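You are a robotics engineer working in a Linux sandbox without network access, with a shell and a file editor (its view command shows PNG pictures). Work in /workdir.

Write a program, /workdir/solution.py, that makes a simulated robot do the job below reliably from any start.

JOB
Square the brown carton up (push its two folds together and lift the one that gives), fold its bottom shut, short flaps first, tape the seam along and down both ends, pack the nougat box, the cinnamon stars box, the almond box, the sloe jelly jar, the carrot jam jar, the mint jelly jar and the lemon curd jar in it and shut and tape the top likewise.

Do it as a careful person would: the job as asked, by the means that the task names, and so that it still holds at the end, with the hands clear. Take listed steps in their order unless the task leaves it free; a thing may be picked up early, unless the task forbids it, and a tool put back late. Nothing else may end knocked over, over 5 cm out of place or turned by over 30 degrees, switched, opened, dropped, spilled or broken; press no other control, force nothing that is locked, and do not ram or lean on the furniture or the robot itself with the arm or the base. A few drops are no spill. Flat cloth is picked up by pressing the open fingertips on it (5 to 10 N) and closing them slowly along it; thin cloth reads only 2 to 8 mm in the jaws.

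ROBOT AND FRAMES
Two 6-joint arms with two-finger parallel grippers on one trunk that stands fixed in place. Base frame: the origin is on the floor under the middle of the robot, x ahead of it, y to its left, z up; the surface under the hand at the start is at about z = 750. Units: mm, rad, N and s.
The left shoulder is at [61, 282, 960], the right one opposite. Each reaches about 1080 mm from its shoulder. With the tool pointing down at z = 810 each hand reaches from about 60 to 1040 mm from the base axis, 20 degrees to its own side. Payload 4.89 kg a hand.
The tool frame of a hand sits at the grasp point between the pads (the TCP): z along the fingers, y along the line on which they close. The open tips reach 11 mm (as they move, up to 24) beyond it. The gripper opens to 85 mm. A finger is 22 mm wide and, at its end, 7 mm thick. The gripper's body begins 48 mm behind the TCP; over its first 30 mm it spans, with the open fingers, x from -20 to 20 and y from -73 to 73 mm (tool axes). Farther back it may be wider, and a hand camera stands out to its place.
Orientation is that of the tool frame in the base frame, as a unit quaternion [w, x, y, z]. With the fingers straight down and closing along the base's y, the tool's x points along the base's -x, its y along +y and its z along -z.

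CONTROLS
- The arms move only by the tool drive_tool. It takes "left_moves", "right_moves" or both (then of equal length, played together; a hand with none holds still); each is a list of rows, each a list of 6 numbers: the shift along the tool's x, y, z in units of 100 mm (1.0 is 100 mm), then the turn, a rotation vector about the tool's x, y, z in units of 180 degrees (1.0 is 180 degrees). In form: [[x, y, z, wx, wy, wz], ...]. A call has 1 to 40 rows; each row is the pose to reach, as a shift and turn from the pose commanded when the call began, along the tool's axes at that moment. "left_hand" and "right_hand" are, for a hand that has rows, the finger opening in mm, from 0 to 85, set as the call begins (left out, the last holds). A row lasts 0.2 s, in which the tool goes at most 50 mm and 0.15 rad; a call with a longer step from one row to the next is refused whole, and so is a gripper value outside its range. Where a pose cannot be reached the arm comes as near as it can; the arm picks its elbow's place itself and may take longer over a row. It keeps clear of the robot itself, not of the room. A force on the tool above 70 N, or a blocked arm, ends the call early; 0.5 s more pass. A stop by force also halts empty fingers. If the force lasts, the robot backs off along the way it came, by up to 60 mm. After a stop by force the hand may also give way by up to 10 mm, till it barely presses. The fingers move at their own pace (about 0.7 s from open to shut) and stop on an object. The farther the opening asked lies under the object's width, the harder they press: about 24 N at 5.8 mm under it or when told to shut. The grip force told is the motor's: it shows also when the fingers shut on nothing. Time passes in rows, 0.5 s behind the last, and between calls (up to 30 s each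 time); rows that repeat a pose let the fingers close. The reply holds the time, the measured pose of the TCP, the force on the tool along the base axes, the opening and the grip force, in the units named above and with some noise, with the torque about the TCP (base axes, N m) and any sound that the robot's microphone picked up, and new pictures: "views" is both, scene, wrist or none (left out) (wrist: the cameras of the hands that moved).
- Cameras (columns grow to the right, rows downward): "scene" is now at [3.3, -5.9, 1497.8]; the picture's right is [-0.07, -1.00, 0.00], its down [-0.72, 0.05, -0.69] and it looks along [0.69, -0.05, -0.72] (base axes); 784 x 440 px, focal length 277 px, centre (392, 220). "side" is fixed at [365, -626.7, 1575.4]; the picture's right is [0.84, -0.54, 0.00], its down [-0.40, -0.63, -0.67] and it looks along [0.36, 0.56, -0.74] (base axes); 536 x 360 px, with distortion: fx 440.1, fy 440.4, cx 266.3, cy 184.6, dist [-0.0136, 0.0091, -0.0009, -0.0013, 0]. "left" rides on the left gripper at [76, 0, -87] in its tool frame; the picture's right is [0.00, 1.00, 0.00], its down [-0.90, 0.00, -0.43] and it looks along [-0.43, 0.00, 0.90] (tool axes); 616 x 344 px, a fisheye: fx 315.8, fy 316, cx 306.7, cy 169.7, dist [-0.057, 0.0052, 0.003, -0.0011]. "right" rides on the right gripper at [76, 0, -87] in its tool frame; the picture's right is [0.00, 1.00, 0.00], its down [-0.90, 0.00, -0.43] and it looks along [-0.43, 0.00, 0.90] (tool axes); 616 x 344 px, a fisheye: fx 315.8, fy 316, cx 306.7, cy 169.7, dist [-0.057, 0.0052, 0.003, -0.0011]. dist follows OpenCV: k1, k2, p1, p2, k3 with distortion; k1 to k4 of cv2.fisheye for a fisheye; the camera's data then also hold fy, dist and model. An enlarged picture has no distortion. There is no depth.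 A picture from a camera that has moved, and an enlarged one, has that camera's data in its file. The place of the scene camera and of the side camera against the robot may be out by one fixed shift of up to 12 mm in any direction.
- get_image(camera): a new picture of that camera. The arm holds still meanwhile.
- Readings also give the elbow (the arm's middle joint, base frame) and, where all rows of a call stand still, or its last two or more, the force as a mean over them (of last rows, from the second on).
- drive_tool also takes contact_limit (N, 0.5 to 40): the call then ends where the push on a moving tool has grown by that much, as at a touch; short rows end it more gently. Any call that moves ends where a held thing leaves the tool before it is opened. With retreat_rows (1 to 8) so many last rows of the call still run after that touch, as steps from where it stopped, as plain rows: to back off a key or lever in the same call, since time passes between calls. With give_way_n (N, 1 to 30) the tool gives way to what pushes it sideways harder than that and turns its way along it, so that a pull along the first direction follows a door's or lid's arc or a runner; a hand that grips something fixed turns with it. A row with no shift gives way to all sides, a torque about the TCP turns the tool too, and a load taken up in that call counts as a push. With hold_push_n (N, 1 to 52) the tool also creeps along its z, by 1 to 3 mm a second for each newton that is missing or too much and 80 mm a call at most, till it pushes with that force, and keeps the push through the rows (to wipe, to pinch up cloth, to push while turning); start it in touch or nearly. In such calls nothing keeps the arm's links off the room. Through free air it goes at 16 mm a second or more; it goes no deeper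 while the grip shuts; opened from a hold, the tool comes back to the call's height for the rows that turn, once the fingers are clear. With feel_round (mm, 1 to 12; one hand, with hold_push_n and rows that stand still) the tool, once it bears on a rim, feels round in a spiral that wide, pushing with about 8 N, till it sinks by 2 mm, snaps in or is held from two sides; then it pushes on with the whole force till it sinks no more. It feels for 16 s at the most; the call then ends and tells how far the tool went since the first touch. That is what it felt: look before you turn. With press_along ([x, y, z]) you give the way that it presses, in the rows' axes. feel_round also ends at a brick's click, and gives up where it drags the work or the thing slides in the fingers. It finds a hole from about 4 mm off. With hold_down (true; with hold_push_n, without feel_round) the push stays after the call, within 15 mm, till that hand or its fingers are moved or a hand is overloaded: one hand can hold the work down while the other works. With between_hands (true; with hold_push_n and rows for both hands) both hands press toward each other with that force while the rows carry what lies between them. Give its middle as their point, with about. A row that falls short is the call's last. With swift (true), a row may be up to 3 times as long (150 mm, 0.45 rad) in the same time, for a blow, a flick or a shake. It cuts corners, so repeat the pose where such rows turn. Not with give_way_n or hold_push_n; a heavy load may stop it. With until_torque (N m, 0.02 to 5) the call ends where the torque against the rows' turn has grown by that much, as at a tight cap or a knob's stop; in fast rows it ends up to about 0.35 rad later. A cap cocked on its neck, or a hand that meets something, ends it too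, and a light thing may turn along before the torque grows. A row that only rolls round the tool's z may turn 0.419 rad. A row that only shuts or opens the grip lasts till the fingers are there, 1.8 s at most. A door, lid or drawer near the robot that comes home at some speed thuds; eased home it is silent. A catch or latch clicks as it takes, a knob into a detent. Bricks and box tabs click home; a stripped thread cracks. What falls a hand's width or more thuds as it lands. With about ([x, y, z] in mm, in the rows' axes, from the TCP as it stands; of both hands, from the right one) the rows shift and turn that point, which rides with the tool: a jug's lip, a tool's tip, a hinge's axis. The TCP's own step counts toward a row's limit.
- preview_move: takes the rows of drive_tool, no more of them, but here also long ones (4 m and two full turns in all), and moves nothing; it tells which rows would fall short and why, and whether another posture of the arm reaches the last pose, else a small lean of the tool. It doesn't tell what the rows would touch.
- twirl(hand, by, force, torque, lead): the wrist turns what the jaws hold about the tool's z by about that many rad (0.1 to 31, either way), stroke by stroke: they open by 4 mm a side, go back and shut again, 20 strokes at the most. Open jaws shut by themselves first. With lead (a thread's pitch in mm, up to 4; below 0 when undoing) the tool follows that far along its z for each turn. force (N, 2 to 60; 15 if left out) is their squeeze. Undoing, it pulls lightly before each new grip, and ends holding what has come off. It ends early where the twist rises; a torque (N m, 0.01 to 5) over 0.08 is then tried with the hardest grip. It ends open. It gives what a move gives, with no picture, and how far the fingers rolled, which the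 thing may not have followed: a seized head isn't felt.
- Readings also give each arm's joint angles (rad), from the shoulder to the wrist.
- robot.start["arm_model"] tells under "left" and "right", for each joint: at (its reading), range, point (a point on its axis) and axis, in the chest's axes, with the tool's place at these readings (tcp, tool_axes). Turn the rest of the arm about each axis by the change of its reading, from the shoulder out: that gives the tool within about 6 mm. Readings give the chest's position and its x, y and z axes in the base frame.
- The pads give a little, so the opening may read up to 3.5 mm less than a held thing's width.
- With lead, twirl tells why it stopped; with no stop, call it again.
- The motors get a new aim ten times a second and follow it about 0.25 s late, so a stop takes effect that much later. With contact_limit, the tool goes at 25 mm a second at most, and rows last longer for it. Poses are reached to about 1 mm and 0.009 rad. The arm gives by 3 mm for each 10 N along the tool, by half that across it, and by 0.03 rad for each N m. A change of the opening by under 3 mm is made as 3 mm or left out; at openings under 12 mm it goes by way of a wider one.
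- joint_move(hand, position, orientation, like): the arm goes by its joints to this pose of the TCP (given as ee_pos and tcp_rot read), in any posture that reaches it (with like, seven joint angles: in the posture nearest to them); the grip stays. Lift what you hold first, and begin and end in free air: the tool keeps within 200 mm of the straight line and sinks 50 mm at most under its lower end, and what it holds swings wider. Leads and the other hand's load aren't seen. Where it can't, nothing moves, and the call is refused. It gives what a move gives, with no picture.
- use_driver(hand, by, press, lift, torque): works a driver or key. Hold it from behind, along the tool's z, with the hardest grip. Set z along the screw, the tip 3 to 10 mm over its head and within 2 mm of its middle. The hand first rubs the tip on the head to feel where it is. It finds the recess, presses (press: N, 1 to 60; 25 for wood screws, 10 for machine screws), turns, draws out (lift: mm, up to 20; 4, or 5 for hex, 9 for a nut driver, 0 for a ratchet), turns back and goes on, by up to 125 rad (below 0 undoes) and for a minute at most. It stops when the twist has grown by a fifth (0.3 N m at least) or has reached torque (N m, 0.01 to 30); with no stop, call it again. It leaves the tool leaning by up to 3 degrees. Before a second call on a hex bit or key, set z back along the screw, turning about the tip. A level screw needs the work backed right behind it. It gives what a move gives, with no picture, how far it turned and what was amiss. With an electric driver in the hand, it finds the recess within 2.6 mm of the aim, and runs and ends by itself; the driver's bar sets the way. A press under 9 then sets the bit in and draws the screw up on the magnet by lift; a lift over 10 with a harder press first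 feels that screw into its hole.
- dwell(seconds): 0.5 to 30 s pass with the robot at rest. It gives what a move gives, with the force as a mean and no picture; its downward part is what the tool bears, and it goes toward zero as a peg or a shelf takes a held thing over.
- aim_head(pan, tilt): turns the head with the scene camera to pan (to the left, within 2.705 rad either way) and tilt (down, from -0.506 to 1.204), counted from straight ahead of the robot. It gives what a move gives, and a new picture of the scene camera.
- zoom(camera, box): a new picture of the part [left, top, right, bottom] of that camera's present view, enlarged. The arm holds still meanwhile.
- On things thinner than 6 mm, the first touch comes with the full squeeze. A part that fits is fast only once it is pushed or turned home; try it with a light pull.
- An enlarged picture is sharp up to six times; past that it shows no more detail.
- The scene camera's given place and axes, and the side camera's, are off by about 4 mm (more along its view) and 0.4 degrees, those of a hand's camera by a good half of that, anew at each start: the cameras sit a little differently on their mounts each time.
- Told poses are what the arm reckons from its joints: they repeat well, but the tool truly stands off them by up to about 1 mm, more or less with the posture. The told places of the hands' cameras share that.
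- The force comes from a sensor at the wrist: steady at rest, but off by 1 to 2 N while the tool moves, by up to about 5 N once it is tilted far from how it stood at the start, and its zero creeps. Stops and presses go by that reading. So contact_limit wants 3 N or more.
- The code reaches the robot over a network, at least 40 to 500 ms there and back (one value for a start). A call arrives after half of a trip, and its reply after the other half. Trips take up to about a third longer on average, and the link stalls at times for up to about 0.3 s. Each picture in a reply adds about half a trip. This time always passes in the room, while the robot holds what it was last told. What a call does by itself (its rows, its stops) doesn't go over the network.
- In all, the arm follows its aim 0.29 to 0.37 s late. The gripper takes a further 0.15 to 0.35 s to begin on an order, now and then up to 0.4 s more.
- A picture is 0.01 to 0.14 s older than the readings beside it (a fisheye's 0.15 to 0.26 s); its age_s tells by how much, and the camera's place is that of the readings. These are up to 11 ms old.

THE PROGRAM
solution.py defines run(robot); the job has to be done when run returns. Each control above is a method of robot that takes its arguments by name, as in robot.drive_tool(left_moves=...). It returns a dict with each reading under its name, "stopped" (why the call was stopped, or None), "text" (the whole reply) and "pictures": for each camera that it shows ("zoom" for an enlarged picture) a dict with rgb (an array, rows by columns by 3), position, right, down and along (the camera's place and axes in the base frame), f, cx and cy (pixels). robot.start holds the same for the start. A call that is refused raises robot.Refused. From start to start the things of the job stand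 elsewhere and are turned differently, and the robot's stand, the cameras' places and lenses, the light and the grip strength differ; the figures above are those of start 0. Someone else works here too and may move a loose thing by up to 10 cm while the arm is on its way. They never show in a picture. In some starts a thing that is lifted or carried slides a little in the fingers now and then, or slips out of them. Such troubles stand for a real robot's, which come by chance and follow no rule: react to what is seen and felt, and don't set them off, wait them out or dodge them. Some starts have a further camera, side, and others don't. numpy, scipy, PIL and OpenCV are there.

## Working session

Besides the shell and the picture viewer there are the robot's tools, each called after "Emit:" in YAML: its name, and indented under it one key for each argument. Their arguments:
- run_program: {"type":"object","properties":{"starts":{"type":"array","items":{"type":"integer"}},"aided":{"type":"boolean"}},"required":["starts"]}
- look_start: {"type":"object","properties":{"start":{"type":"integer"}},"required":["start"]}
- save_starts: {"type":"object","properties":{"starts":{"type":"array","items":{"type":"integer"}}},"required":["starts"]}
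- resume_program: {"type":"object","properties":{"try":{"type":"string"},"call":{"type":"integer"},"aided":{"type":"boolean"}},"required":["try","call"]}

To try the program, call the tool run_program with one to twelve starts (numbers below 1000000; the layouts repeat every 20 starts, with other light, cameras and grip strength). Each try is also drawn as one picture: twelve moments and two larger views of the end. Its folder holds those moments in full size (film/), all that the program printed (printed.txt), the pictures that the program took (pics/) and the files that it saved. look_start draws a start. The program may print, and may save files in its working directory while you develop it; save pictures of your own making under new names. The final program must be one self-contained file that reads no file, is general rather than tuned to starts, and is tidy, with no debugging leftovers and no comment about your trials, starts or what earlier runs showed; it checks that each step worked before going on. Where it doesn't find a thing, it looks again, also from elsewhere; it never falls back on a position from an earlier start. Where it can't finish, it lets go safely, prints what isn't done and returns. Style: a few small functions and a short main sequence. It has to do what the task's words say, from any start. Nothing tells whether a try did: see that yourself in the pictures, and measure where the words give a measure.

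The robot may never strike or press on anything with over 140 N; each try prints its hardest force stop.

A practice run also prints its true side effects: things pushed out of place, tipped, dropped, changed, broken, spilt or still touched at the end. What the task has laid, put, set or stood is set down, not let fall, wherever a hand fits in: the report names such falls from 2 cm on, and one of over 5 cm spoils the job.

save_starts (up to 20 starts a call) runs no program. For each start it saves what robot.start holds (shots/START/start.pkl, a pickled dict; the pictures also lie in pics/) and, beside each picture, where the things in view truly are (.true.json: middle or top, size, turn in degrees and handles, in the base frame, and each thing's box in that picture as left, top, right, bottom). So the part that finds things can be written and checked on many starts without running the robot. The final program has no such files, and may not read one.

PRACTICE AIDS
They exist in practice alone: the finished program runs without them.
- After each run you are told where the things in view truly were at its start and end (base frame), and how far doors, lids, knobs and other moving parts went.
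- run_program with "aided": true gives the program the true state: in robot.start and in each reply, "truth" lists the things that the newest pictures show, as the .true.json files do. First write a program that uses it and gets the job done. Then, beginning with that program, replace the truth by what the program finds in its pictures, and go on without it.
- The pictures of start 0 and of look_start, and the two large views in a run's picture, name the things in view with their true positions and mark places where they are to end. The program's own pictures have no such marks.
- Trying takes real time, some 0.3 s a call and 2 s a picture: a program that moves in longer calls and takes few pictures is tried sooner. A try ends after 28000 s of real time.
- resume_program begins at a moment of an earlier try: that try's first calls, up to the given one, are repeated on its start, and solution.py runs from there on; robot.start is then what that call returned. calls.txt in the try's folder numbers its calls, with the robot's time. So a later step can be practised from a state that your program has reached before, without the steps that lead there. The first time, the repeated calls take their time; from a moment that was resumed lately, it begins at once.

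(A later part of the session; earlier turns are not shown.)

```bash
cd /workdir; cat n/see.py
```

```text
# ---------------------------------------------------------------- pictures

class View:
    """A picture with its camera, and the direction and strength of its edges."""

    def __init__(self, picture, correction=np.eye(4)):
        self.camera = picture
        self.eye = (correction @ [*picture['position'], 1])[:3]
        self.axes = np.array([picture[axis] for axis in ('right', 'down', 'along')]) @ correction[:3, :3].T
        self.logs = np.log(cv2.GaussianBlur(picture['rgb'].astype(np.float32), (0, 0), 0.9) + 12)
        bright = self.logs.mean(axis=2, keepdims=True)
        channels = np.dstack([bright, 1.5 * (self.logs - bright)])
        slope = cv2.Sobel(channels, -1, 1, 0) / 8 + 1j * cv2.Sobel(channels, -1, 0, 1) / 8
        doubled = (slope ** 2).sum(axis=2)
        nearby = cv2.dilate(np.abs(doubled), np.ones((5, 5)))
        doubled /= nearby + 0.04 * np.sqrt(nearby) + 1e-9
        self.edges = np.dstack([doubled.real, doubled.imag]).astype(np.float32)
        if picture.get('model') == 'fisheye':      # the fingers fill the lower part
            self.edges = self.edges[:195]

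    def pixels(self, points):
        """Where points are in the picture, as column + 1j * row."""
        camera = self.camera
        x, y, z = np.moveaxis((points - self.eye) @ self.axes.T, -1, 0)
        scale = 1 / np.maximum(z, 1)
        if camera.get('model') == 'fisheye':
            off_axis = np.hypot(x, y) + 1e-9
            angle = np.arctan2(off_axis, z).clip(max=1.5)
            scale = angle * np.polyval([*camera['dist'][::-1], 1], angle ** 2) / off_axis
        return camera['cx'] + camera['f'] * x * scale + 1j * (camera['cy'] + camera.get('fy', camera['f']) * y * scale)

    def read(self, image, pixels):
        rows = np.pad(pixels.ravel(), (0, -pixels.size % 1024)).reshape(-1, 1024)
        values = cv2.remap(image, rows.real.astype(np.float32), rows.imag.astype(np.float32), cv2.INTER_LINEAR)
        return values.reshape(-1, image.shape[2])[:pixels.size].reshape(*pixels.shape, -1)

    def tint(self, points):
        """How much redder (real part) and bluer (imaginary part) than green the points look."""
        return self.read(self.logs, self.pixels(points)) @ [1, -1 - 1j, 1j]

    def coloured(self, points, colour):
        hue, leeway, palest, deepest = colour
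        tint = self.tint(points) * np.exp(-1j * np.radians(hue))
        return (abs(np.angle(tint, deg=True)) < leeway) & (abs(tint) > palest) & (abs(tint) < deepest)

    def agreement(self, points, ways, blur):
        """How plainly an edge runs through each point along its way; blur in mm."""
        pixels = self.pixels(points)
        way = (self.pixels(points + ways) - pixels) ** 2
        sigma = max(0.5, blur * self.camera['f'] / norm(points.reshape(-1, 3)[0] - self.eye))
        edges = self.read(cv2.GaussianBlur(self.edges, (0, 0), sigma), pixels)
        return -(edges[..., 0] * way.real + edges[..., 1] * way.imag) / (np.abs(way) + 1e-12)

    def frames(self, points):
        pixels, (height, width) = self.pixels(points), self.edges.shape[:2]
        return (abs(pixels.real / width - 0.5) < 0.49) & (abs(pixels.imag / height - 0.5) < 0.49)

    def shows(self, points, panels):
        """Which points are in the picture and behind none of the panels."""
        u, v = panels[:, 1] - panels[:, 0], panels[:, -1] - panels[:, 0]
        to_panel = np.linalg.pinv(np.stack([u, v, np.cross(u, v)], axis=1))
        start, sight = (points - panels[:, :1]) @ to_panel, (self.eye - points) @ to_panel
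        part = -start[..., 2] / (sight[..., 2] + 1e-15)
        hit = (start + part[..., None] * sight)[..., :2]
        hidden = ((part > 0.006) & (np.abs(hit - 0.5).max(axis=-1) < 0.5)).any(axis=0)
        return ~hidden & self.frames(points)


def dots(panels):
    """Points along the borders of panels, and the border's direction at each."""
    sides = np.roll(panels, -1, axis=-2) - panels
    count = 32 // panels.shape[-2]
    points = panels[..., None, :] + sides[..., None, :] * (np.arange(count)[:, None] + 0.5) / count
    ways = np.broadcast_to(sides[..., None, :] / 50, points.shape)
    return points.reshape(len(panels), -1, 3), ways.reshape(len(panels), -1, 3)


def fit(view, shape, guesses, spread, blur=5):
    """The values near the guesses for which shape's outline lies best on the picture's edges, and how well."""
    random = np.random.default_rng(0)
    best, spread = np.atleast_2d(guesses).astype(float), np.array(spread, float)
    for stage in range(10):
        tries = best[np.arange(len(best) + 400) % len(best)]
        mixed = (tries - random.permutation(tries)) * 0.7 * (stage > 0)
        tries[len(best):] += (mixed + spread * random.uniform(-1, 1, tries.shape))[len(best):]
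        panels = shape(tries)
        points, ways = dots(panels)
        shown = view.shows(points[0], panels[0])
        if shown.mean() < 0.3:
            return best[0], 0
        scores = view.agreement(points[:, shown], ways[:, shown], blur).mean(axis=1)
        best, spread, blur = tries[np.argsort(-scores)[:20]], spread * 0.65, blur * 0.78
    return best[0], scores.max()


def placed(values, local):
    """local moved and turned by each row of values: x, y, z and yaw come first there."""
    x, y, z, yaw = values.T[:4, :, None, None]
    ground = (local[..., 0] + 1j * local[..., 1]) * np.exp(1j * np.radians(yaw)) + x + 1j * y
    return np.stack([ground.real, ground.imag, local[..., 2] + z + 0 * ground.real], axis=-1)


def ring(radius):
    angles = np.arange(16) * 22.5
    return 1.01 * radius * np.c_[cos(angles), sin(angles), 0 * angles]


def oblong(length, width):
    corners = np.array([(-1, -1, 0), (1, -1, 0), (1, 1, 0), (-1, 1, 0), (-1, -1, 0)]) * [length / 2, width / 2, 0]
    return np.concatenate([np.linspace(a, b, 4, endpoint=False) for a, b in zip(corners, corners[1:])])


def carton_panels(values, posture):
    """Walls and flaps. values: x, y, z under the middle, yaw, the walls' angle, and how far the right,
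    far, left and near upper flaps are folded. posture: 'lying', 'bottom up' or 'upright'."""
    short = 72.5 * np.exp(1j * np.radians(values[:, 4:5]))
    start = np.array([-105, 105, 105, -105]) + np.array([-1, -1, 1, 1]) * short
    end = np.roll(start, -1, axis=1)
    out = -1j * (end - start) / abs(end - start)
    a, b, hinge = start + 2.8 * out, end + 2.8 * out, np.array([48, 44, 48, 44]) + 0 * out.real
    ground, up = [np.stack([a, b, b, a], -1)], [np.stack([-hinge, -hinge, hinge, hinge], -1)]
    a, b = a + 2j * out, b - 2j * out
    for sign, fold in ((1, values[:, 5:9]), (-1, 0))[:1 if posture == 'upright' else 2]:
        reach, rim = -75.5 * sin(fold) * out, hinge + 2 * abs(sin(fold))
        ground.append(np.stack([a, b, b + reach, a + reach], -1))
        up.append(sign * np.stack([rim, rim] + [rim + 75.5 * cos(fold)] * 2, -1))
    ground, up = np.hstack(ground), np.hstack(up)
    if posture == 'lying':
        return placed(values, np.stack([-up, -ground.real, ground.imag + short.imag[..., None] + 3], -1))
    return placed(values, np.stack([ground.real, ground.imag, up + (50 if posture == 'upright' else 121.5)], -1))


def grid(middle, radius, step):
    steps = np.arange(-radius, radius + 1, step)
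    x, y = (a.ravel() for a in np.meshgrid(steps, steps))
    return (np.c_[x, y, 0 * x] + middle)[np.hypot(x, y) <= radius]


# Colours: hue, its leeway, least and most depth.
RED, BLUE, WHITE, GOLD = (-12, 16, 0.6, 3), (127, 30, 0.3, 3), (-65, 27, 0, 0.38), (-75, 11, 0.7, 1.3)
CARD = (-67, 14, 0.25, 0.95)
FILLINGS = dict(zip(JARS, ((10, 50, 0.1, 0.6), (-55, 11, 0.8, 3), (-125, 25, 0.45, 3), (-88, 9, 0.7, 3))))
BOX, LID, HANDLE = oblong(62, 34), ring(22.3), np.array([-125, -26.3, -10])
# The tops of the loose things: outlines, points inside, their colour, height, and headings to try.
TOPS = {**{name: ([BOX], np.r_[0.78 * BOX, 0.35 * BOX], colour, 60, range(0, 180, 12))
           for name, colour in zip(BOXES, (RED, BLUE, WHITE))},
        **{name: ([LID], 0.7 * LID, GOLD, 64, [0]) for name in JARS},
        GUN: ([ring(55), ring(38), oblong(132, 21) + HANDLE], np.r_[ring(28), oblong(100, 6) + HANDLE], RED, 53,
              range(0, 360, 3))}


def fit_top(view, name, guesses, depth=0):
    """The pose of a thing's top, or None if its outline is not there."""
    shape = partial(placed, local=np.array(TOPS[name][0]))
    values, score = fit(view, shape, guesses, [3, 3, depth, 4 * (name not in JARS)], 2.5)
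    return shift(*values[:3]) @ turn('z', values[3]) if score > 0.25 else None


def refit_top(view, name, pose, within=12, depth=0):
    """A top close to where it was seen before; its colour may be lost in a glare."""
    spots = np.r_[pose[None, :3, 3], grid(pose[:3, 3], within, 3)]
    return fit_top(view, name, np.c_[spots, [yaw_of(pose)] * len(spots)], depth)


def find_top(view, name, near, within, others):
    """A top anywhere within a distance of a place, leaving out the places of other things."""
    _, inside, colour, height, headings = TOPS[name]
    spots = grid([*near[:2, 3], BOARD + height], within, 4)
    for other in others:
        spots = spots[norm(spots[:, :2] - other[:2, 3], axis=1) > 30]
    spots = spots[view.frames(spots) & (view.coloured(spots[:, None] + ring(10)[::4], colour).sum(axis=1) > 2)]
    if not len(spots):
        return None
    guesses = np.array([(*spot, heading) for spot in spots for heading in headings])
    share = view.coloured(placed(guesses, inside[None]), colour).mean(axis=(1, 2))
    return fit_top(view, name, guesses[share > share.max() - 0.1]) if share.max() > 0.7 else None


def name_jars(view, lids):
    """Tell the jars apart by what shows through the glass."""
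    glass = np.array([(-24 * cos(a), 24 * sin(a), z) for a in range(-70, 71, 10) for z in range(-56, -21, 4)])
    shares = [[view.coloured(lid[:3, 3] + glass, FILLINGS[name]).mean() for lid in lids] for name in JARS]
    return {name: lids[k] for name, k in zip(JARS, linear_sum_assignment(np.sqrt(shares), maximize=True)[1])}


def fit_carton(view, posture, guess, within, turns):
    """The values of carton_panels near a guess, and how well they fit."""
    shape = partial(carton_panels, posture=posture)
    guesses = np.array([(*spot, guess[3] + a, *guess[4:]) for spot in grid(guess[:3], within, 10) for a in turns])
    brown = view.coloured(shape(guesses).mean(axis=2), CARD).mean(axis=1)
    values, _ = fit(view, shape, np.r_[[guess], guesses[np.argsort(-brown)[:3000]]], [7, 7, 0, 4, 8, 0, 0, 0, 0])
    return fit(view, shape, values, [2, 2, 0, 1, 1.5] + [3 * (posture != 'lying')] * 4, 2)


def camera_error(view, seen, true):
    """The turn and shift of a camera by which its lines of sight to two seen points meet the true ones."""
    twist = turn('z', np.angle(complex(*(true[1] - true[0])[:2]) / complex(*(seen[1] - seen[0])[:2]), deg=True))
    eye, *seen = (twist[:3, :3] @ point for point in (view.eye, *seen))
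    across = [np.eye(3) - np.outer(point - eye, point - eye) / norm(point - eye) ** 2 for point in seen]
    return shift(*np.linalg.solve(sum(across), sum(a @ (t - s) for a, t, s in zip(across, true, seen)))) @ twist
```

```bash
cd /workdir; cat n/eyes.py n/pack.py n/main.py
```

```text
# ---------------------------------------------------------------- finding things

# How far the right, far, left and near upper flaps stand folded.
OPEN, SPREAD, CREASED, SHUT = (0, 0, 0, 0), (-35, 0, -35, 0), (45, 88, 50, 88), (90, 90, 90, 90)
# States of the carton: posture, the walls' angle, flaps.
FLAT, TUBE, STANDING = ('lying', 2, OPEN), ('lying', 35, OPEN), ('bottom up', 90, OPEN)


class Eyes:
    """The cameras, and where they last saw the carton and the loose things."""

    def __init__(self, arms):
        self.arms, self.robot = arms, arms.robot
        self.head = View(self.robot.start['pictures']['scene'])
        self.correction, self.offset = np.eye(4), {hand: np.zeros(3) for hand in HANDS}
        self.carton, self.state, self.angle = shift(600, 0, BOARD), FLAT, 0
        self.things, self.home = {}, None

    def scene(self, half=190):
        """An enlarged picture round the carton, that many mm up and down from it."""
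        middle, (height, width) = self.carton[:3, 3] + [0, 0, 90], self.head.edges.shape[:2]
        centre = self.head.pixels(middle)
        corner = half * self.head.camera['f'] / norm(middle - self.head.eye) * (width / height + 1j)
        box = [int(np.clip(part, 0, most)) for pixel in (centre - corner, centre + corner)
               for part, most in ((pixel.real, width), (pixel.imag, height))]
        return View(self.robot.zoom(camera='scene', box=box)['pictures']['zoom'], self.correction)

    def hand(self, hand):
        self.arms.settle(hand)
        picture = self.robot.get_image(camera=hand)['pictures'][hand]
        return View(picture, shift(*self.arms.pose(hand)[:3, :3] @ self.offset[hand]))

    def top(self):
        """The middle of the face that is to be shut, x along its seam."""
        return self.carton @ shift(z=100 if self.state[0] == 'upright' else 171)

    def flaps(self, *folds):
        return [(self.state[0], 90, fold) for fold in folds]

    def find_carton(self, *states):
        """Find the carton; true if it is in the first of the states, and not in one of the others."""
        for half, within, turns in ((190, 60, range(-14, 15, 7)), (330, 240, range(-42, 43, 7))):
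            view, place = self.scene(half), (*self.carton[:3, 3], yaw_of(self.carton))
            fits = [fit_carton(view, posture, (*place, angle, *folds), within, turns) for posture, angle, folds in states]
            best = np.argmax([score + 0.02 * (k == 0) for k, (_, score) in enumerate(fits)])
            values, score = fits[best]
            if score > 0.22:
                self.carton, self.state, self.angle = shift(*values[:3]) @ turn('z', values[3]), states[best], values[4]
                return best == 0
        raise Failed('the carton was not found')

    def seek(self, name, views, near, within):
        """Find a thing in one of the views; failing that, with the hands' cameras from above."""
        others = [pose for other, pose in self.things.items() if other != name]
        for view in chain(views, self.sweep()):
            found = find_top(view, name, near, within, others)
            if found is not None:
                self.things[name] = found
                return
        raise Failed(f'the {name} was not found')

    def sweep(self):
        self.arms.park(*HANDS)
        yield self.scene(330)
        for x, tilt in ((660, 0), (500, 0), (660, -35)):
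            self.arms.move(*(shift(x, 280 * SIDE[hand], 1060) @ turn('y', tilt) @ DOWN for hand in HANDS))
            yield from map(self.hand, HANDS)

    def confirm(self, name, hand):
        """Look at a thing from close by; true if it still is where it was seen."""
        view = self.hand(hand)
        seen = refit_top(view, name, self.things[name])
        if seen is None:
            self.seek(name, [view], self.things[name], 150)
        else:
            self.things[name] = seen
        return seen is not None


def survey(arms, eyes):
    """Find the flat carton and all the loose things."""
    arms.park(*HANDS)
    eyes.find_carton(FLAT)
    view, eyes.things, eyes.home = eyes.scene(330), {}, eyes.carton
    for name in (GUN, *BOXES, *JARS):
        eyes.seek(name, [view], eyes.carton, 520)
    eyes.things.update(name_jars(view, [eyes.things[name] for name in JARS]))


def calibrate(arms, eyes):
    """Each hand looks at a round thing from opposite sides, which shows where its camera and the thing truly are.
    The scene camera is then set by those two things."""
    survey(arms, eyes)
    names = {'left': min(JARS, key=lambda name: apart(eyes.things[name], shift(450, 450, BOARD))), 'right': GUN}
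    before, looks = [eyes.things[name] for name in names.values()], {hand: [] for hand in HANDS}
    for heading in (-90, 90):
        over = [shift(*top[:3, 3]) @ turn('z', heading * SIDE[hand]) @ DOWN @ shift(z=-110) for hand, top in zip(HANDS, before)]
        arms.move(*([shift(z=60) @ pose, pose] if heading < 0 else unwound(arms.aim[hand], pose) for hand, pose in zip(HANDS, over)),
                  grip={'left': 65, 'right': 65})
        for hand, top in zip(HANDS, before):
            seen = refit_top(eyes.hand(hand), names[hand], top, 27, 7)
            require(seen is not None, f'the {names[hand]} has been moved')
            looks[hand].append((seen[:3, 3], arms.pose(hand)[:3, :3]))
    arms.park(*HANDS)
    view = eyes.scene(330)
    after = [refit_top(view, name, eyes.things[name]) for name in names.values()]
    require(all(a is not None and apart(a, b) < 3 for a, b in zip(after, before)), 'a thing has been moved')
    true = [np.r_[(looks[hand][0][0] + looks[hand][1][0])[:2] / 2, top[2, 3]] for hand, top in zip(HANDS, before)]
    for hand, place in zip(HANDS, true):
        eyes.offset[hand] = np.mean([(place - seen) @ axes for seen, axes in looks[hand]], axis=0)
    eyes.correction = camera_error(view, [top[:3, 3] for top in after], true)


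# ---------------------------------------------------------------- turning over and packing

def turn_over(arms, eyes):
    """Both hands take the carton by its long walls and turn it over, a quarter at a time."""
    def hands(frame, lean, gap):
        return [frame @ turn('y', lean) @ shift(y=SIDE[hand] * (76.5 + gap)) @ turn('x', -35 * SIDE[hand])
                @ turn('z', -90 * SIDE[hand]) @ DOWN @ tip(45) @ shift(11) for hand in HANDS]

    def move(*steps, **options):
        arms.move(*zip(*(hands(*step) for step in steps)), **options)

    def squeeze(frame):
        free, gap = arms.force('left')[1] - arms.force('right')[1], -2
        for _ in range(4):
            move((frame, -60, gap), (frame, -60, gap), step=5)
            missing = 11 - (arms.force('left')[1] - arms.force('right')[1] - free) / 2
            gap -= 0.22 * missing
            if abs(missing) < 5:
                return gap
        raise Failed('the hands found no hold on the carton')

    over, spot = ('upright', 90, OPEN), work_spot(eyes)
    if not eyes.find_carton(('bottom up', 90, SHUT), over):
        return
    move((eyes.carton @ shift(-30, 0, 260), -20, 90), (eyes.carton @ shift(z=125), -60, 40), grip={'left': 45, 'right': 45})
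    for start, below, beside in ((eyes.carton, 111, 109), (spot, 109, 60)):
        at = start @ shift(z=below)
        move((at, -60, 20), (at, -60, 10), (at, -60, 10))
        gap = squeeze(at)
        move((shift(z=10) @ at, -60, gap),
             *((blend(start, spot, a / 90) @ shift(z=below * cos(a) + beside * sin(a) + 14), a - 60, gap)
               for a in np.linspace(7.5, 90, 12)), (spot @ shift(z=beside + 8), 30, gap))
        move(*((spot @ shift(z=beside + z), 30, gap) for z in (4, 1, 0, 0)))
        move((spot @ shift(z=beside), 30, 6), (spot @ shift(z=beside + 5), 30, 20))
    move((spot @ shift(z=130), 25, 35), (spot @ shift(z=230), 0, 50))
    eyes.carton = spot
    require(eyes.find_carton(over, ('bottom up', 90, SHUT)), 'the carton did not turn over')


def spread_long_flaps(arms, eyes):
    """Bend both long flaps outward, out of the hands' way."""
    if not eyes.find_carton(*eyes.flaps(OPEN, SPREAD)):
        return
    arc = [(74.5 + 52 * sin(a) - 2 * cos(a), 52 * cos(a) + 2 * sin(a) - 2) for a in (0, 15, 30, 45, 58, 70, 80, 80)]
    path = [(100, 125), (58, 105), (56, 75), (58, 52), *arc, (112, 40), (100, 70), (110, 130)]
    arms.move(*([from_side(hand, eyes.top(), *point, 10) @ shift(-11) for point in path] for hand in HANDS),
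              grip={'left': 0, 'right': 0})
    arms.park(*HANDS)
    require(eyes.find_carton(*eyes.flaps(SPREAD, OPEN)), 'the long flaps did not stay open')


# Places in the carton: x, y and the ways (yaw, tilt) in which the hand fits in there.
BOX_PLACES = ((0, 46, ((90, -12), (-90, 18))), (0, -46, ((-90, -12), (90, 18))),
              (0, 0, ((90, 0), (90, 12), (-90, 0), (-90, 12))))
JAR_PLACES = ((65, -29, ((-36, -26),)), (65, 29, ((36, -26),)), (-65, -29, ((36, 26),)), (-65, 29, ((-36, 26),)))


def place_for(eyes, name):
    """Boxes go across the middle. Jars go in the corners, the farthest jars in the far ones."""
    if name in BOXES:
        return BOX_PLACES[BOXES.index(name)]
    left = sorted(JARS[JARS.index(name):], key=lambda jar: -eyes.things[jar][0, 3])
    packed = [eyes.things[jar] for jar in JARS[:JARS.index(name)]]
    free = [place for place in JAR_PLACES if all(apart(eyes.carton @ shift(*place[:2], 72), jar) > 28 for jar in packed)]
    return free[left.index(name)]


def room(pose, opening, blocks):
    """How far the hand stays from the nearest block, each given by its top's middle and half its sides."""
    finger = opening / 2 + 10
    corners = ((11, finger, 20), (-11, finger, 20), (14, finger + 18, -30), (-14, finger + 18, -30),
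               (14, 73, -80), (-14, 73, -80), (-58, 14, -85), (-58, 14, -126), (89, 17, -81), (101, 17, -106))
    points = pose @ np.array([(x, y * side, z, 1) for x, y, z in corners for side in (1, 0, -1) if side or abs(x) > 14]).T
    return min((np.abs(p[:2].T) - half).clip(p[2:3].T).max(axis=1).min() for top, half in blocks for p in [inv(top) @ points])


def stretch(hand, pose):
    """From the shoulder to the first joint of the wrist."""
    wrist = (pose @ [0, 0, -242, 1])[:3] - [61, 282 * SIDE[hand], 960]
    offset = np.cross(pose[:3, 2], np.cross([0, 0, 1], wrist))
    return norm(wrist - 100 * offset / norm(offset))


def choose_grip(eyes, hand, name, ways):
    """The hand's heading at the thing, and its yaw and tilt in the carton."""
    thing = eyes.things[name]
    blocks = [(top, (31, 17) if other in BOXES else (25, 25) if other in JARS else (52, 52))
              for other, top in eyes.things.items() if other != name]
    blocks += [(eyes.carton @ shift(z=172), (109, 120)), (eyes.home @ shift(350, 0, 250), (100, 900))]
    headings = range(-150, 151, 15) if name in JARS else [(yaw_of(thing) + a) % 360 - 180 for a in (90, 270)]

    def merit(heading, yaw, tilt):
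        pose = shift(*thing[:3, 3]) @ turn('z', heading) @ turn('y', tilt) @ DOWN
        spare = min(room(pose, 66 if name in JARS else 76, blocks), 795 - stretch(hand, shift(z=80) @ pose),
                    2 * (165 - abs(heading)))
        return min(spare, 20) - abs(heading - yaw) / 40 - abs(heading) / 60

    return max(((heading, *way) for heading in headings for way in ways), key=lambda grip: merit(*grip))


def lifted(eyes, grasp):
    """Above the flaps, and still within reach."""
    return shift(min(0, eyes.carton[0, 3] + 150 - grasp[0, 3]), 0, 190) @ grasp


def reach_for(arms, eyes, name, width):
    """Bring a hand over a thing till its camera confirms it. The hand, its grasp and its goal in the carton come back."""
    for _ in range(4):
        thing, (x, y, ways) = eyes.things[name], place_for(eyes, name)
        hand, other = HANDS if thing[1, 3] > eyes.carton[1, 3] else HANDS[::-1]
        heading, yaw, tilt = choose_grip(eyes, hand, name, ways)
        hold = shift(z=2) @ turn('y', tilt) @ DOWN
        grasp = shift(*thing[:3, 3]) @ turn('z', heading) @ hold
        arms.park(other)
        arms.move(**{hand: [*unwound(arms.aim[hand], lifted(eyes, grasp)), grasp @ shift(z=-110)]}, grip={hand: width + 15})
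        if eyes.confirm(name, hand):
            goal = shift(x, y, thing[2, 3] - BOARD + 8) @ turn('z', yaw) @ hold
            return hand, eyes.things[name] @ inv(thing) @ grasp, goal
        arms.move(**{hand: arms.moved(hand, z=max(0, 1020 - arms.aim[hand][2, 3]))})
    raise Failed(f'the {name} does not stay where it was seen')


def pack(arms, eyes, name):
    width = 50 if name in JARS else 62
    hand, grasp, place = reach_for(arms, eyes, name, width)
    arms.move(**{hand: [shift(z=z) @ grasp for z in (55, 25, 10, 0)]})
    arms.grip(**{hand: 0})
    require(abs(arms.width(hand) - width + 2) < 4, f'the fingers missed the {name}')
    eyes.find_carton(eyes.state)
    arms.carrying = {hand}
    goal, over = eyes.carton @ place, eyes.carton @ shift(*-0.3 * place[:2, 3]) @ place
    high = lifted(eyes, grasp)
    arms.move(**{hand: [shift(z=20) @ grasp, shift(z=80) @ grasp, high, *unwound(high, shift(z=185) @ over),
                        shift(z=90) @ goal] + [shift(z=76) @ goal] * 2})
    arms.move(**{hand: shift(z=-2) @ goal}, contact_limit=5)
    require(arms.pose(hand)[2, 3] < goal[2, 3] + 9, f'the {name} did not go down into its place')
    arms.carrying = set()
    arms.grip(**{hand: width + 7})
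    arms.move(**{hand: [shift(z=25) @ goal, shift(z=150) @ over]})
    eyes.things[name] = goal @ inv(grasp) @ eyes.things[name]


# ---------------------------------------------------------------- the job

def let_go(arms):
    """Set down what the hands carry, open them and take them out of the way."""
    carrying, arms.carrying = arms.carrying, set()
    if carrying:
        arms.move(**{hand: arms.moved(hand, z=BOARD + 30 - arms.aim[hand][2, 3]) for hand in carrying}, contact_limit=5)
    arms.grip(**{hand: min(85, arms.width(hand) + 10) for hand in HANDS})
    arms.move(*(arms.aim[hand] @ shift(z=-30) for hand in HANDS))
    arms.park(*HANDS)


def park(arms, eyes):
    arms.park(*HANDS)


STEPS = (('set the cameras', calibrate), ('find the things', survey),
         ('square the carton up', square_up), ('stand it bottom up', stand_up),
         ('fold the bottom shut', fold_shut), ('tape the bottom', tape_shut),
         ('turn the carton over', turn_over), ('open the top', spread_long_flaps),
         *((f'pack the {name}', partial(pack, name=name)) for name in (*BOXES, *JARS)), ('clear the carton', park),
         ('fold the top shut', fold_shut), ('tape the top', tape_shut), ('take the hands away', park))


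def worked(step, arms, eyes):
    """Try a step up to three times, with the hands freed after each failure."""
    for _ in range(3):
        try:
            step(arms, eyes)
            return True
        except (Failed, arms.robot.Refused) as trouble:
            print('Trouble:', trouble)
            with suppress(Failed, arms.robot.Refused):
                let_go(arms)
    return False


def run(robot):
    arms = Arms(robot)
    eyes = Eyes(arms)
    for done, (_, step) in enumerate(STEPS):
        if not worked(step, arms, eyes):
            print('Not done:', '; '.join(task for task, _ in STEPS[done:]))
            return
    print('The carton is packed and taped.')
```

```bash
cd /workdir; cat n/open.py n/shut.py n/spy.py n/x7.py; cat mk.sh
```

```text
# ---------------------------------------------------------------- squaring up

def work_spot(eyes):
    """Where the carton is to stand: where it lay, and well within the reach of both hands."""
    return shift(max(eyes.home[0, 3] - 50, 530), max(eyes.home[1, 3] - 20, 0), BOARD)


def square_up(arms, eyes):
    """Push the two folds together and lift the right one, till the walls have been at right angles."""
    def left_crease(angle):
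        return 145 * cos(min(angle, 55))

    def lifter(angle, squeeze, crease):
        lean = np.interp(angle, [8, 25, 50, 90, 115], [0, 15, 25, 38, 45])
        y = crease - 145 * cos(angle) - 2 * sin(angle) + squeeze
        z = 4 + 145 * sin(angle) + (2 if angle > 60 else 0)
        return fold @ shift(0, y, z) @ turn('x', -lean) @ turn('z', 90) @ DOWN @ shift(11, 0, -14)

    def stop(angle, squeeze):
        lean = np.interp(angle, [14, 40, 55, 90], [-20, 0, 0, 25])
        z = 0.69 * max(lean, 0) - 2
        y = left_crease(angle) + 210 + (4 * sin(angle) if angle < 70 else (4 - z * cos(angle)) / sin(angle))
        return fold @ shift(0, y - squeeze, 4 + z) @ turn('x', -lean) @ turn('z', -90) @ DOWN @ shift(11, 0, -24)

    def both(squeeze, up=0):
        return shift(z=up) @ stop(2, squeeze), fold @ shift(0, squeeze - 11, 26 + up) @ turn('z', 90) @ DOWN

    for _ in range(3):
        fold = eyes.carton @ shift(-20, -177.5)
        arms.move(*both(-4, 110), grip={'left': 0, 'right': 0})
        if not eyes.find_carton(FLAT, TUBE):
            return
        expected, fold = fold, eyes.carton @ shift(-20, -177.5)
        if apart(fold, expected) < 8:
            break
    arms.move(*zip(*(both(-4, up) for up in (55, 25, 8, 2, 0)), *(both(squeeze) for squeeze in (0, 4, 8, 11, 11))))
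    angles = [3.7, 4.3, 5, 6, 7, 8, 10, 12, 14, 17, 21, 25, 30, *np.linspace(36, 92, 11), 92]
    squeezes = np.interp(angles, [0, 6, 14, 30], [11, 10, 5, 0])
    arms.move([stop(a, s) for a, s in zip(angles, squeezes)], [lifter(a, s, left_crease(a)) for a, s in zip(angles, squeezes)])
    arms.move(right=[lifter(a, -2 * i, left_crease(92)) for i, a in enumerate(range(85, 30, -7))])
    arms.move(arms.moved('left', -20, 30, 90), arms.moved('right', -20, -20, 80))
    eyes.carton = eyes.carton @ shift(y=-40)
    require(eyes.find_carton(TUBE, FLAT) and eyes.angle > 20, 'the carton did not open')


def stand_up(arms, eyes):
    """Take the lying tube by its short bottom flaps, crease it square and stand it bottom up."""
    def pinch(hand, frame, angle, back=0, rise=0):
        side, along = SIDE[hand], {'left': 2, 'right': -14}[hand] + rise
        return (frame @ shift(-103 - back, 105 * side) @ turn('x', 90 - angle) @ shift(0, 2 * side, along)
                @ turn('y', 0.55 * back - 45) @ DOWN)

    def both(steps):
        return [[pinch(hand, *step) for step in steps] for hand in HANDS]

    if not eyes.find_carton(TUBE, STANDING):
        return
    angle, spot = eyes.angle, work_spot(eyes)
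    tube = eyes.carton @ shift(z=4 + 72.5 * sin(angle))
    left, right = both([(tube, angle, *way) for way in ((42, 25), (40, 10), (40, 10), (26, 6), (12, 2), (0, 0))])
    arms.move([shift(left[-1][0, 3] - 60, left[-1][1, 3] + 70, 930) @ turn('z', -45) @ turn('y', -30) @ DOWN] + left,
              [shift(right[-1][0, 3] - 55, right[-1][1, 3] - 50, 930) @ turn('y', -25) @ turn('z', 45) @ DOWN] + right,
              grip={'left': 38, 'right': 38})
    arms.grip(left=0, right=0)
    require(all(1.5 < arms.width(hand) < 8 for hand in HANDS), 'the fingers missed a flap')
    arms.carrying = set(HANDS)
    place = shift(-30, 0, 121) @ spot
    above = shift(z=28) @ place
    steps = [(blend(tube, above, min(1, k / 8)) @ turn('y', 7.5 * max(0, k - 2)), angle + (90 - angle) * k / 14) for k in range(1, 15)]
    steps += [(above @ turn('z', (90 - a) / 2) @ turn('y', 90), a) for a in [135] * 7 + [90]]
    arms.move(*both(steps + [(shift(z=z) @ place @ turn('y', 90), 90) for z in (18, 12)]))
    arms.move(*both([(shift(z=z) @ place @ turn('y', 90), 90) for z in (8, 4, 0, -3)]), contact_limit=4)
    arms.carrying = set()
    arms.grip(right=44)
    held = inv(place) @ arms.aim['left']
    swing = [blend(place, shift(z=121) @ spot, min(1, k / 6)) @ turn('z', 90 * k / 11) @ held for k in range(12)]
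    clear, wait = arms.moved('right', -20, -40, 90), spot @ shift(60, -190, 308) @ turn('x', 20) @ turn('z', 90) @ DOWN
    arms.move(swing, [blend(clear, wait, k / 11) for k in range(12)])
    arms.grip(left=50)
    arms.move([arms.moved('left', 0, 20, 60), arms.moved('left', -20, 110, 80)])
    eyes.carton = spot
    require(eyes.find_carton(STANDING, TUBE) and abs(eyes.angle - 90) < 15, 'the carton does not stand square')


# ---------------------------------------------------------------- folding and taping

def fold_short_flaps(arms, top):
    """Fold both short flaps; the open right hand ends holding the two down."""
    def on_flap(angle, radius, gap):
        return radius * sin(angle) - gap * cos(angle), radius * cos(angle) + gap * sin(angle)

    def far(angle, radius, gap=0):
        inward, up = on_flap(angle, radius, 2 + gap)
        across = np.interp(angle, [30, 70], [0, -33])
        return top @ shift(64.5 - inward, across, up - 4.5) @ turn('x', 8) @ turn('z', 90) @ DOWN @ tip(85)

    def near(angle, radius, gap=0):
        inward, up = on_flap(angle, radius, 2 + gap + 11 * abs(cos(angle + 35)))
        return top @ shift(inward - 107, 5, up - 6) @ turn('y', -35) @ DOWN @ tip()

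    angles = (0, 15, 30, 45, 58, 70, 82, 92, 99, 99)
    arms.move([near(0, 110, 20), near(0, 75, 20), near(0, 50, 20), near(0, 48, 8)]
              + [near(min(98, 1.12 * a), 48) for a in angles],
              [far(0, 110, 22), far(0, 80, 22), far(0, 58, 22), far(0, 58, 8)]
              + [far(a, np.interp(a, [45, 90], [58, 64])) for a in angles], grip={'left': 0, 'right': 85})
    arms.move([top @ shift(-95, 5, 98) @ turn('y', -35) @ DOWN @ tip(), from_side('left', top, 150, 100)])


def from_side(hand, top, out, up, lean=45):
    """A shut hand leaning in over a long side, its tips that far out from the seam and up from the top."""
    side = SIDE[hand]
    return top @ shift(0, out * side, up) @ turn('x', -lean * side) @ turn('z', -90 * side) @ DOWN @ tip()


def fold_long_flaps(arms, top):
    """Crease the long flaps one after the other; let go, they keep the short ones down."""
    arc = ((145, 95), (138, 50), (120, 48), (103, 58), (87, 67), (73, 72), (63, 70), (53, 64), (44, 56), (37, 45),
           (32, 32), (29, 19), (28, 10), (28, 5))
    arms.move([from_side('left', top, *point) for point in (*arc, (28, 0), (28, 0))])
    arms.press_down('left', 20)
    arms.move(right=[arms.moved('right', z=50), arms.moved('right', z=105)])
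    arms.move(right=[from_side('right', top, *point) for point in (*arc, (28, 5))], grip={'right': 0})
    arms.move(*([from_side(hand, top, *point) for point in ((45, 30), (70, 55), (110, 110))] for hand in HANDS))


def fold_shut(arms, eyes):
    right, _, left, _ = eyes.state[2]
    held_down, sprung_up = (right, 95, left, 95), (right, 0, left, 0)
    if not eyes.find_carton(*eyes.flaps(sprung_up, CREASED)):
        return
    fold_short_flaps(arms, eyes.top())
    require(eyes.find_carton(*eyes.flaps(held_down, sprung_up)), 'the short flaps did not fold')
    fold_long_flaps(arms, eyes.top())
    require(eyes.find_carton(*eyes.flaps(CREASED, sprung_up)), 'the long flaps did not fold')


def hold_seam(arms, top):
    """The left hand's two fingertips press both long flaps down near the robot's end."""
    arms.move([top @ shift(-60, 0, up) @ turn('y', -40) @ DOWN @ tip(56) for up in (92, 52, 39, 29, 19, 11, 5, 3, 3)],
              grip={'left': 56})
    arms.press_down('left', 20)


def hold_behind(arms, top):
    """The left hand gets out of the gun's way and holds the carton down behind it."""
    arms.move([top @ shift(-25, 10, 35) @ inv(top) @ arms.aim['left'],
               top @ shift(-55, 105, 45) @ turn('z', -45) @ turn('y', -42) @ DOWN @ tip(),
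               from_side('left', top @ shift(70), 71, 39)], grip={'left': 70})
    arms.move([from_side('left', top @ shift(80), 16, up) for up in (25, 17, 11, 7, 3, 2, 2)], grip={'left': 0})
    arms.press_down('left', 22)


# From the middle of the tape roll's upper face to the roller, and from the roller to the hand on the handle.
ROLLER, GUN_GRASP = shift(103.6, -59.6, -24), shift(-194, 33.3, 1) @ turn('y', -45) @ DOWN


def take_gun(arms, eyes):
    for _ in range(4):
        look = eyes.things[GUN] @ shift(-30, -10, 130) @ DOWN
        arms.move(right=[*unwound(arms.aim['right'], shift(z=70) @ look), look], grip={'right': 44})
        if eyes.confirm(GUN, 'right'):
            break
    grasp = eyes.things[GUN] @ ROLLER @ GUN_GRASP
    arms.move(right=[grasp @ shift(z=-back) for back in (85, 45, 22, 8, 0)])
    arms.grip(right=0)
    require(18 < arms.width('right') < 26, 'the fingers missed the handle of the gun')
    arms.carrying = {'right'}
    arms.move(right=shift(0, -40, 180) @ grasp, step=40)


def put_gun_back(arms, eyes):
    grasp = eyes.things[GUN] @ ROLLER @ GUN_GRASP
    arms.move([arms.moved('left', z=12), arms.moved('left', 0, 60, 70), arms.moved('left', -60, 190, 150)],
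              [arms.aim['right'], arms.moved('right', 10, -120, 45), arms.moved('right', 120, -170, 100)])
    arms.move(right=[shift(0, -40, 180) @ grasp] + [shift(z=z) @ grasp for z in (60, 25, 10, 3, 0)])
    arms.carrying = set()
    arms.grip(right=44)
    arms.move(right=[grasp @ shift(z=-40), shift(-40, 0, 170) @ grasp])


def bear_on(arms, pose, normal, depth, give):
    """Press the roller on a face. pose(depth) aims that far behind it; the depth that is right comes back."""
    free = arms.force('right') @ normal
    for _ in range(5):
        arms.move(right=[pose(depth)] * 2, step=8)
        missing = 6.5 - (arms.force('right') @ normal - free)
        depth += give * missing
        if abs(missing) < 2:
            return depth
    raise Failed('the roller found no hold on the carton')


def roll_tape(arms, top):
    """Roll the tape up the far wall, along the seam and down the near wall, and cut it there.
    True if it was heard to come off the roll from the far wall on."""
    def roller(along, up, lean):
        return top @ shift(along, 0, up) @ turn('y', lean) @ turn('x', 90) @ GUN_GRASP

    def roll(*points):
        arms.move(right=[roller(*point) for point in points])

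    ahead, upward = top[:3, 0], top[:3, 2]
    arms.move(right=[shift(y=-90) @ roller(130, 60, 60), roller(140, 10, 85)] + [roller(132, -48, 96)] * 2)
    arms.heard = ''
    far = 121 - bear_on(arms, lambda depth: roller(121 - depth, -48, 96), ahead, 11, 1.5)
    roll(*((far, up, 96) for up in (-37, -26, -15, -5)))
    stuck = 'rip' in arms.heard
    roll((far + 3, 2, 92), (far + 8, 10, 86), (far + 5, 16, 79), (far - 3, 17, 71), *[(far - 12, 17, 62)] * 2)
    up = 12 - bear_on(arms, lambda depth: roller(far - 12, 12 - depth, 62), upward, 5, 0.8)
    roll(*((along, up, 62) for along in (88, 74, 58, 42, 28)))
    hold_behind(arms, top)
    edge = far - 220
    corner = ((5, -3.5), (-1, -3), (-6, 1), (-12, 4), (-17, 1), (-19, -6), (-18, -14), (-18, -14))
    roll(*zip(np.linspace(16, edge + 14, 8), np.linspace(up, up - 3.5, 8), np.linspace(60, 35, 8)),
         *((edge + a, up + b, 35) for a, b in corner))
    near = edge - 12 + bear_on(arms, lambda depth: roller(edge - 12 + depth, -6, 35), -ahead, 8, 0.9)
    arms.heard = ''
    roll(*((near, -down, 35) for down in (14, 24, 34, 43, 50)), *((near + 1, -50, lean) for lean in (40, 45, 49, 52, 52)))
    if 'snap' not in arms.heard:
        roll(*((near + 3, -50, lean) for lean in (55, 58, 58)))
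    roll((near - 12, -50, 52), (near - 30, -40, 52))
    return stuck


def taped(view, top):
    """Whether the tape's deep colour covers the whole seam and runs down the near wall."""
    along = [(x, 0) for x in range(-98, 99, 14)] + [(-109, -14), (-109, -32)]
    points = np.array([[(x, y, z, 1) for y in (-9, 9, -50, 50)] for x, z in along]) @ top.T
    depth = abs(view.tint(points[..., :3]))
    return (depth[:, :2].min(axis=1) - depth[:, 2:].min(axis=1) > 0.25).all()


def tape_shut(arms, eyes):
    eyes.find_carton(*eyes.flaps(CREASED, SHUT))
    hold_seam(arms, eyes.top())
    take_gun(arms, eyes)
    try:
        stuck = roll_tape(arms, eyes.top())
    finally:
        if arms.carrying:
            put_gun_back(arms, eyes)
    eyes.find_carton(*eyes.flaps(SHUT, CREASED))
    require(stuck and taped(eyes.scene(), eyes.top()), 'the tape does not lie all along the seam and down its ends')



# ---- dev only
import sys, time, pickle
KN = {}; LAST = {}
def V(*a): return np.array(a, float)
def r1(a): return ' '.join('%.1f' % x for x in np.ravel(a))
class Spy:
    def __init__(s, robot): s.r, s.start, s.Refused, s.n, s.t = robot, robot.start, robot.Refused, 0, 0; s.P = {}; s.note(robot.start)
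    def note(s, reply):
        T = reply.get('truth') or []
        for t in T['things'] if isinstance(T, dict) else T:
            n = t['name']; KN[n] = t
            if n.endswith(('jar', 'box', 'gun')):
                o = LAST.setdefault(n, t)
                if norm(V(*o['centre']) - t['centre']) > 2.5 or abs(o['tilt'] - t['tilt']) > 2:
                    print(f"   #{s.n} ~ {n} {o['centre']} -> {t['centre']} yaw {t['yaw']} tilt {t['tilt']}"); LAST[n] = t
    def __getattr__(s, name):
        def f(**k):
            l = getattr(s.r, name)(**k); s.n += 1; s.t = l.get('time', s.t)
            if name == 'drive_tool':
                odd = [x[:200] for x in l['text'].split('\n') if not x.startswith(('left_', 'right_', 'time', 'chest', 'head', 'left joints', 'right joints'))]
                print(f'  #{s.n} t{s.t:.0f}', *[f"{h[0].upper()}{len(k[h + '_moves'])} [{r1(l[h + '_ee_pos'])}] F[{r1(l[h + '_ft_force'])}] w{l[h + '_gripper_width']} g{l[h + '_grasp_force']}" for h in HANDS if h + '_moves' in k], odd or '')
            s.note(l); s.P.update({h: (l[h + '_ee_pos'], l[h + '_tcp_rot'], l[h + '_gripper_width']) for h in HANDS if h + '_ee_pos' in l})
            for cam, pic in (l.get('pictures') or {}).items():
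                pickle.dump(dict(tag=STEP[0], cam=cam, pic=pic, known=dict(KN), n=s.n, offset=STEP[1] and dict(STEP[1].offset, scene=STEP[1].correction), hand={h: s.P.get(h) for h in HANDS}), open('k%03d.pkl' % s.n, 'wb'))
            return l
        return f
STEP = ['', None]
def true_carton(state):
    K = KN
    if state[0] == 'lying':
        a = K.get('brown carton left wall', K.get('brown carton right wall'))['now']; t = K['brown carton inside']; yaw = t['yaw'] + 90
        c = shift(*t['top']) @ turn('z', yaw) @ shift(42, -72.5 * cos(a)); return V(c[0, 3], c[1, 3], yaw, a)
    t = K['brown carton']; psi = (t['yaw'] + 90) % 180 - 90
    a = 90 if state[0] == 'upright' else 180 - K['brown carton back wall']['now']
    c = shift(*t['centre']) @ turn('z', psi) @ shift(72.5 * cos(a), 72.5 * sin(a) + 2); return V(c[0, 3], c[1, 3], psi, a)
_fc, _fit_carton, _fit_top, _fit, _worked, _run, _taped = Eyes.find_carton, fit_carton, fit_top, fit, worked, run, taped
SC = []
def fit(*a):
    r = _fit(*a); SC.append(r[1]); return r
def fit_carton(*a):
    r = _fit_carton(*a); QS.append('%.0f' % (100 * r[1])); return r
QS = []
def find_carton(s, *states):
    QS.clear()
    try: r = _fc(s, *states)
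    except Failed: print('   carton NOT FOUND', QS); raise
    mine = V(*s.carton[:2, 3], yaw_of(s.carton), s.angle)
    try: err = r1(mine - true_carton(s.state))
    except Exception: err = '-'
    flaps = ' '.join(f"{''.join(w[0] for w in n.replace('back', 'K').split()[2:4])}{t['now']:.0f}" for n, t in KN.items() if 'flap' in n and abs(t['now']) > 3)
    print(f'   carton {r} {s.state[0]} {s.state[2]} [{r1(mine)}] err [{err}] q{"/".join(QS)} | {flaps}')
    return r
Eyes.find_carton = find_carton
def fit_top(view, name, *a):
    r = _fit_top(view, name, *a); err = ''
    C = [t for n, t in KN.items() if n.endswith(name[-3:]) and (name in JARS or name in n)]
    if r is not None and C:
        t = min(C, key=lambda t: norm(r[:2, 3] - t['centre'][:2])); P = shift(*t['centre']) @ turn('z', t['yaw'])
        err = r1(r[:2, 3] - (P @ shift(38.4, 9.1) if name == GUN else P)[:2, 3]) + ('' if name in JARS else ' y%.1f' % ((yaw_of(r) - t['yaw'] + 90) % 180 - 90)) + (' ' + t['name'][:5] if name in JARS else '')
    print(f"   top {name[:6]} {'wrist' if 'model' in view.camera else 'scene'} q{100 * SC[-1]:.0f}", None if r is None else f'[{r1(r[:3, 3])}] err [{err}]')
    return r
def taped(view, top):
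    r = _taped(view, top); print('   taped', r); return r
def worked(step, arms, eyes):
    STEP[:] = [n for n, s in STEPS if s is step][0], eyes
    print(f'== {STEP[0]} #{arms.robot.n} t{arms.robot.t:.0f} w{time.time() - T0:.0f}')
    r = _worked(step, arms, eyes)
    if step is calibrate: print('   offsets', *[f'{k} [{r1(v)}]' for k, v in eyes.offset.items()], r1(eyes.correction[:3, 3]), 'yaw %.2f' % yaw_of(eyes.correction))
    return r
def run(robot):
    global T0
    T0 = time.time(); sys.stdout = open('log.txt', 'w', buffering=1)
    _run(Spy(robot)); print(f'END w{time.time() - T0:.0f}')
def pick_test(arms, eyes, name):
    width = 50 if name in JARS else 62
    hand, grasp, place = reach_for(arms, eyes, name, width)
    arms.move(**{hand: [shift(z=z) @ grasp for z in (55, 25, 10, 0)]})
    arms.grip(**{hand: dict(zip(BOXES + JARS, (60.5, 59.5, 58.5, 47, 45, 0, 0)))[name]})
    require(arms.reply[hand + '_grasp_force'] > 1, f'the fingers missed the {name}')
    arms.carrying = {hand}
    eyes.hand(hand)
    high = lifted(eyes, grasp); goal = eyes.carton @ place
    try:
        arms.move(**{hand: [shift(z=20) @ grasp, shift(z=80) @ grasp, high, *unwound(high, shift(z=185) @ goal), shift(z=90) @ goal]})
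        eyes.hand(hand)
        arms.move(**{hand: [shift(z=185) @ goal, *unwound(goal, high), shift(z=80) @ grasp, shift(z=20) @ grasp]})
    finally: eyes.hand(hand); eyes.scene(330)
    arms.move(**{hand: shift(z=-2) @ grasp}, contact_limit=5)
    arms.carrying = set()
    arms.grip(**{hand: width + 12})
    arms.move(**{hand: [shift(z=80) @ grasp, high]})
def gun_test(arms, eyes):
    arms.park(*HANDS); take_gun(arms, eyes); eyes.scene(330)
    g = arms.aim['right']
    arms.move(right=[shift(0, 100, 60) @ g @ turn('z', 60), g]); eyes.scene(330)
    grasp = eyes.things[GUN] @ ROLLER @ GUN_GRASP
    arms.move(right=[shift(z=z) @ grasp for z in (60, 25, 10, 3, 0)]); arms.carrying = set(); arms.grip(right=44)
    arms.move(right=[grasp @ shift(z=-40), shift(-40, 0, 170) @ grasp]); eyes.scene(330)
STEPS = (*STEPS[:2], ('gun', gun_test), *((f'pick {name}', partial(pick_test, name=name)) for name in (*BOXES, *JARS)), ('park', park))
#!/bin/bash
cd /workdir; cat "${@/#/n/}" > solution.py; python3 -m py_compile solution.py
```

```bash
cd /workdir; ls runs/035_start41; wc -l runs/035_*/log.txt; grep -h -E "Trouble|Not done|offsets" runs/035_*/log.txt runs/035_*/printed.txt | cut -c1-220 | head -80
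```

```text
calls.txt
film
film.png
k002.pkl
k003.pkl
k004.pkl
k007.pkl
k009.pkl
k012.pkl
k014.pkl
k016.pkl
k017.pkl
k018.pkl
k021.pkl
k025.pkl
k027.pkl
k031.pkl
k034.pkl
k038.pkl
k041.pkl
k044.pkl
k045.pkl
k051.pkl
k055.pkl
k058.pkl
k061.pkl
k062.pkl
k068.pkl
k072.pkl
k075.pkl
k078.pkl
k079.pkl
k086.pkl
k090.pkl
k093.pkl
k096.pkl
k097.pkl
k103.pkl
k107.pkl
k110.pkl
k113.pkl
k114.pkl
k120.pkl
k124.pkl
k127.pkl
k130.pkl
k131.pkl
k137.pkl
k141.pkl
k144.pkl
k147.pkl
k148.pkl
log.txt
pics
printed.txt
solution.py
   157 runs/035_start40/log.txt
   140 runs/035_start41/log.txt
    85 runs/035_start43/log.txt
   139 runs/035_start45/log.txt
   139 runs/035_start46/log.txt
    87 runs/035_start47/log.txt
   174 runs/035_start49/log.txt
   139 runs/035_start50/log.txt
   153 runs/035_start52/log.txt
   149 runs/035_start53/log.txt
   150 runs/035_start55/log.txt
   139 runs/035_start57/log.txt
  1651 total
   offsets left [-2.4 2.6 4.2] right [-0.4 0.8 6.1] -2.7 13.0 6.0 yaw -0.92
Trouble: stopped in row 9 (right hand): the held thing left the tool; the commanded pose is now the measured one
Trouble: stopped in row 7 (right hand): the held thing left the tool; the commanded pose is now the measured one
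   offsets left [-0.8 -0.6 -1.6] right [2.0 0.7 -3.3] -5.4 4.5 -4.2 yaw -0.03
   offsets left [-2.3 -1.7 1.2] right [1.8 -0.3 -4.3] 9.6 6.5 2.9 yaw -0.26
Trouble: the fingers missed the cinnamon stars box
Trouble: the fingers missed the cinnamon stars box
Trouble: the fingers missed the cinnamon stars box
Not done: pick cinnamon stars box; pick almond box; pick sloe jelly jar; pick carrot jam jar; pick mint jelly jar; pick lemon curd jar; park
   offsets left [-4.7 -1.3 2.0] right [-1.6 -1.0 -3.4] 0.7 -4.1 1.6 yaw 0.28
   offsets left [-1.2 0.7 -0.8] right [1.8 -0.3 -1.9] 11.5 -7.9 7.3 yaw -0.05
   offsets left [-5.3 -0.3 6.1] right [0.3 -0.0 -0.3] 3.6 7.5 4.0 yaw -0.21
Trouble: a pose was out of reach
Trouble: a pose was out of reach
Trouble: a pose was out of reach
Not done: pick almond box; pick sloe jelly jar; pick carrot jam jar; pick mint jelly jar; pick lemon curd jar; park
   offsets left [-2.3 -1.3 3.9] right [1.2 1.1 -4.1] 3.7 -0.6 5.6 yaw -0.69
Trouble: stopped in row 3 (right hand): the held thing left the tool; the commanded pose is now the measured one
Trouble: stopped in row 6 (left hand): the held thing left the tool; the commanded pose is now the measured one
Trouble: the lemon curd jar was not found
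Trouble: the lemon curd jar was not found
Not done: pick lemon curd jar; park
   offsets left [-3.0 2.4 2.3] right [0.4 1.3 -2.7] -9.4 10.7 -1.7 yaw -0.43
   offsets left [-4.7 2.0 1.3] right [1.0 2.7 1.2] 7.8 -5.7 9.4 yaw 0.33
Trouble: the fingers missed the nougat box
   offsets left [1.4 -2.9 1.1] right [0.2 0.5 -1.7] -4.6 3.1 7.4 yaw 0.16
Trouble: stopped in row 6 (left hand): the held thing left the tool; the commanded pose is now the measured one
   offsets left [-4.0 0.5 4.1] right [4.0 -1.0 -4.4] 7.9 0.0 -0.0 yaw 0.46
Trouble: the fingers missed the nougat box
   offsets left [-3.3 0.5 4.0] right [-0.8 -0.2 -1.3] 8.2 11.9 8.3 yaw -0.53
```

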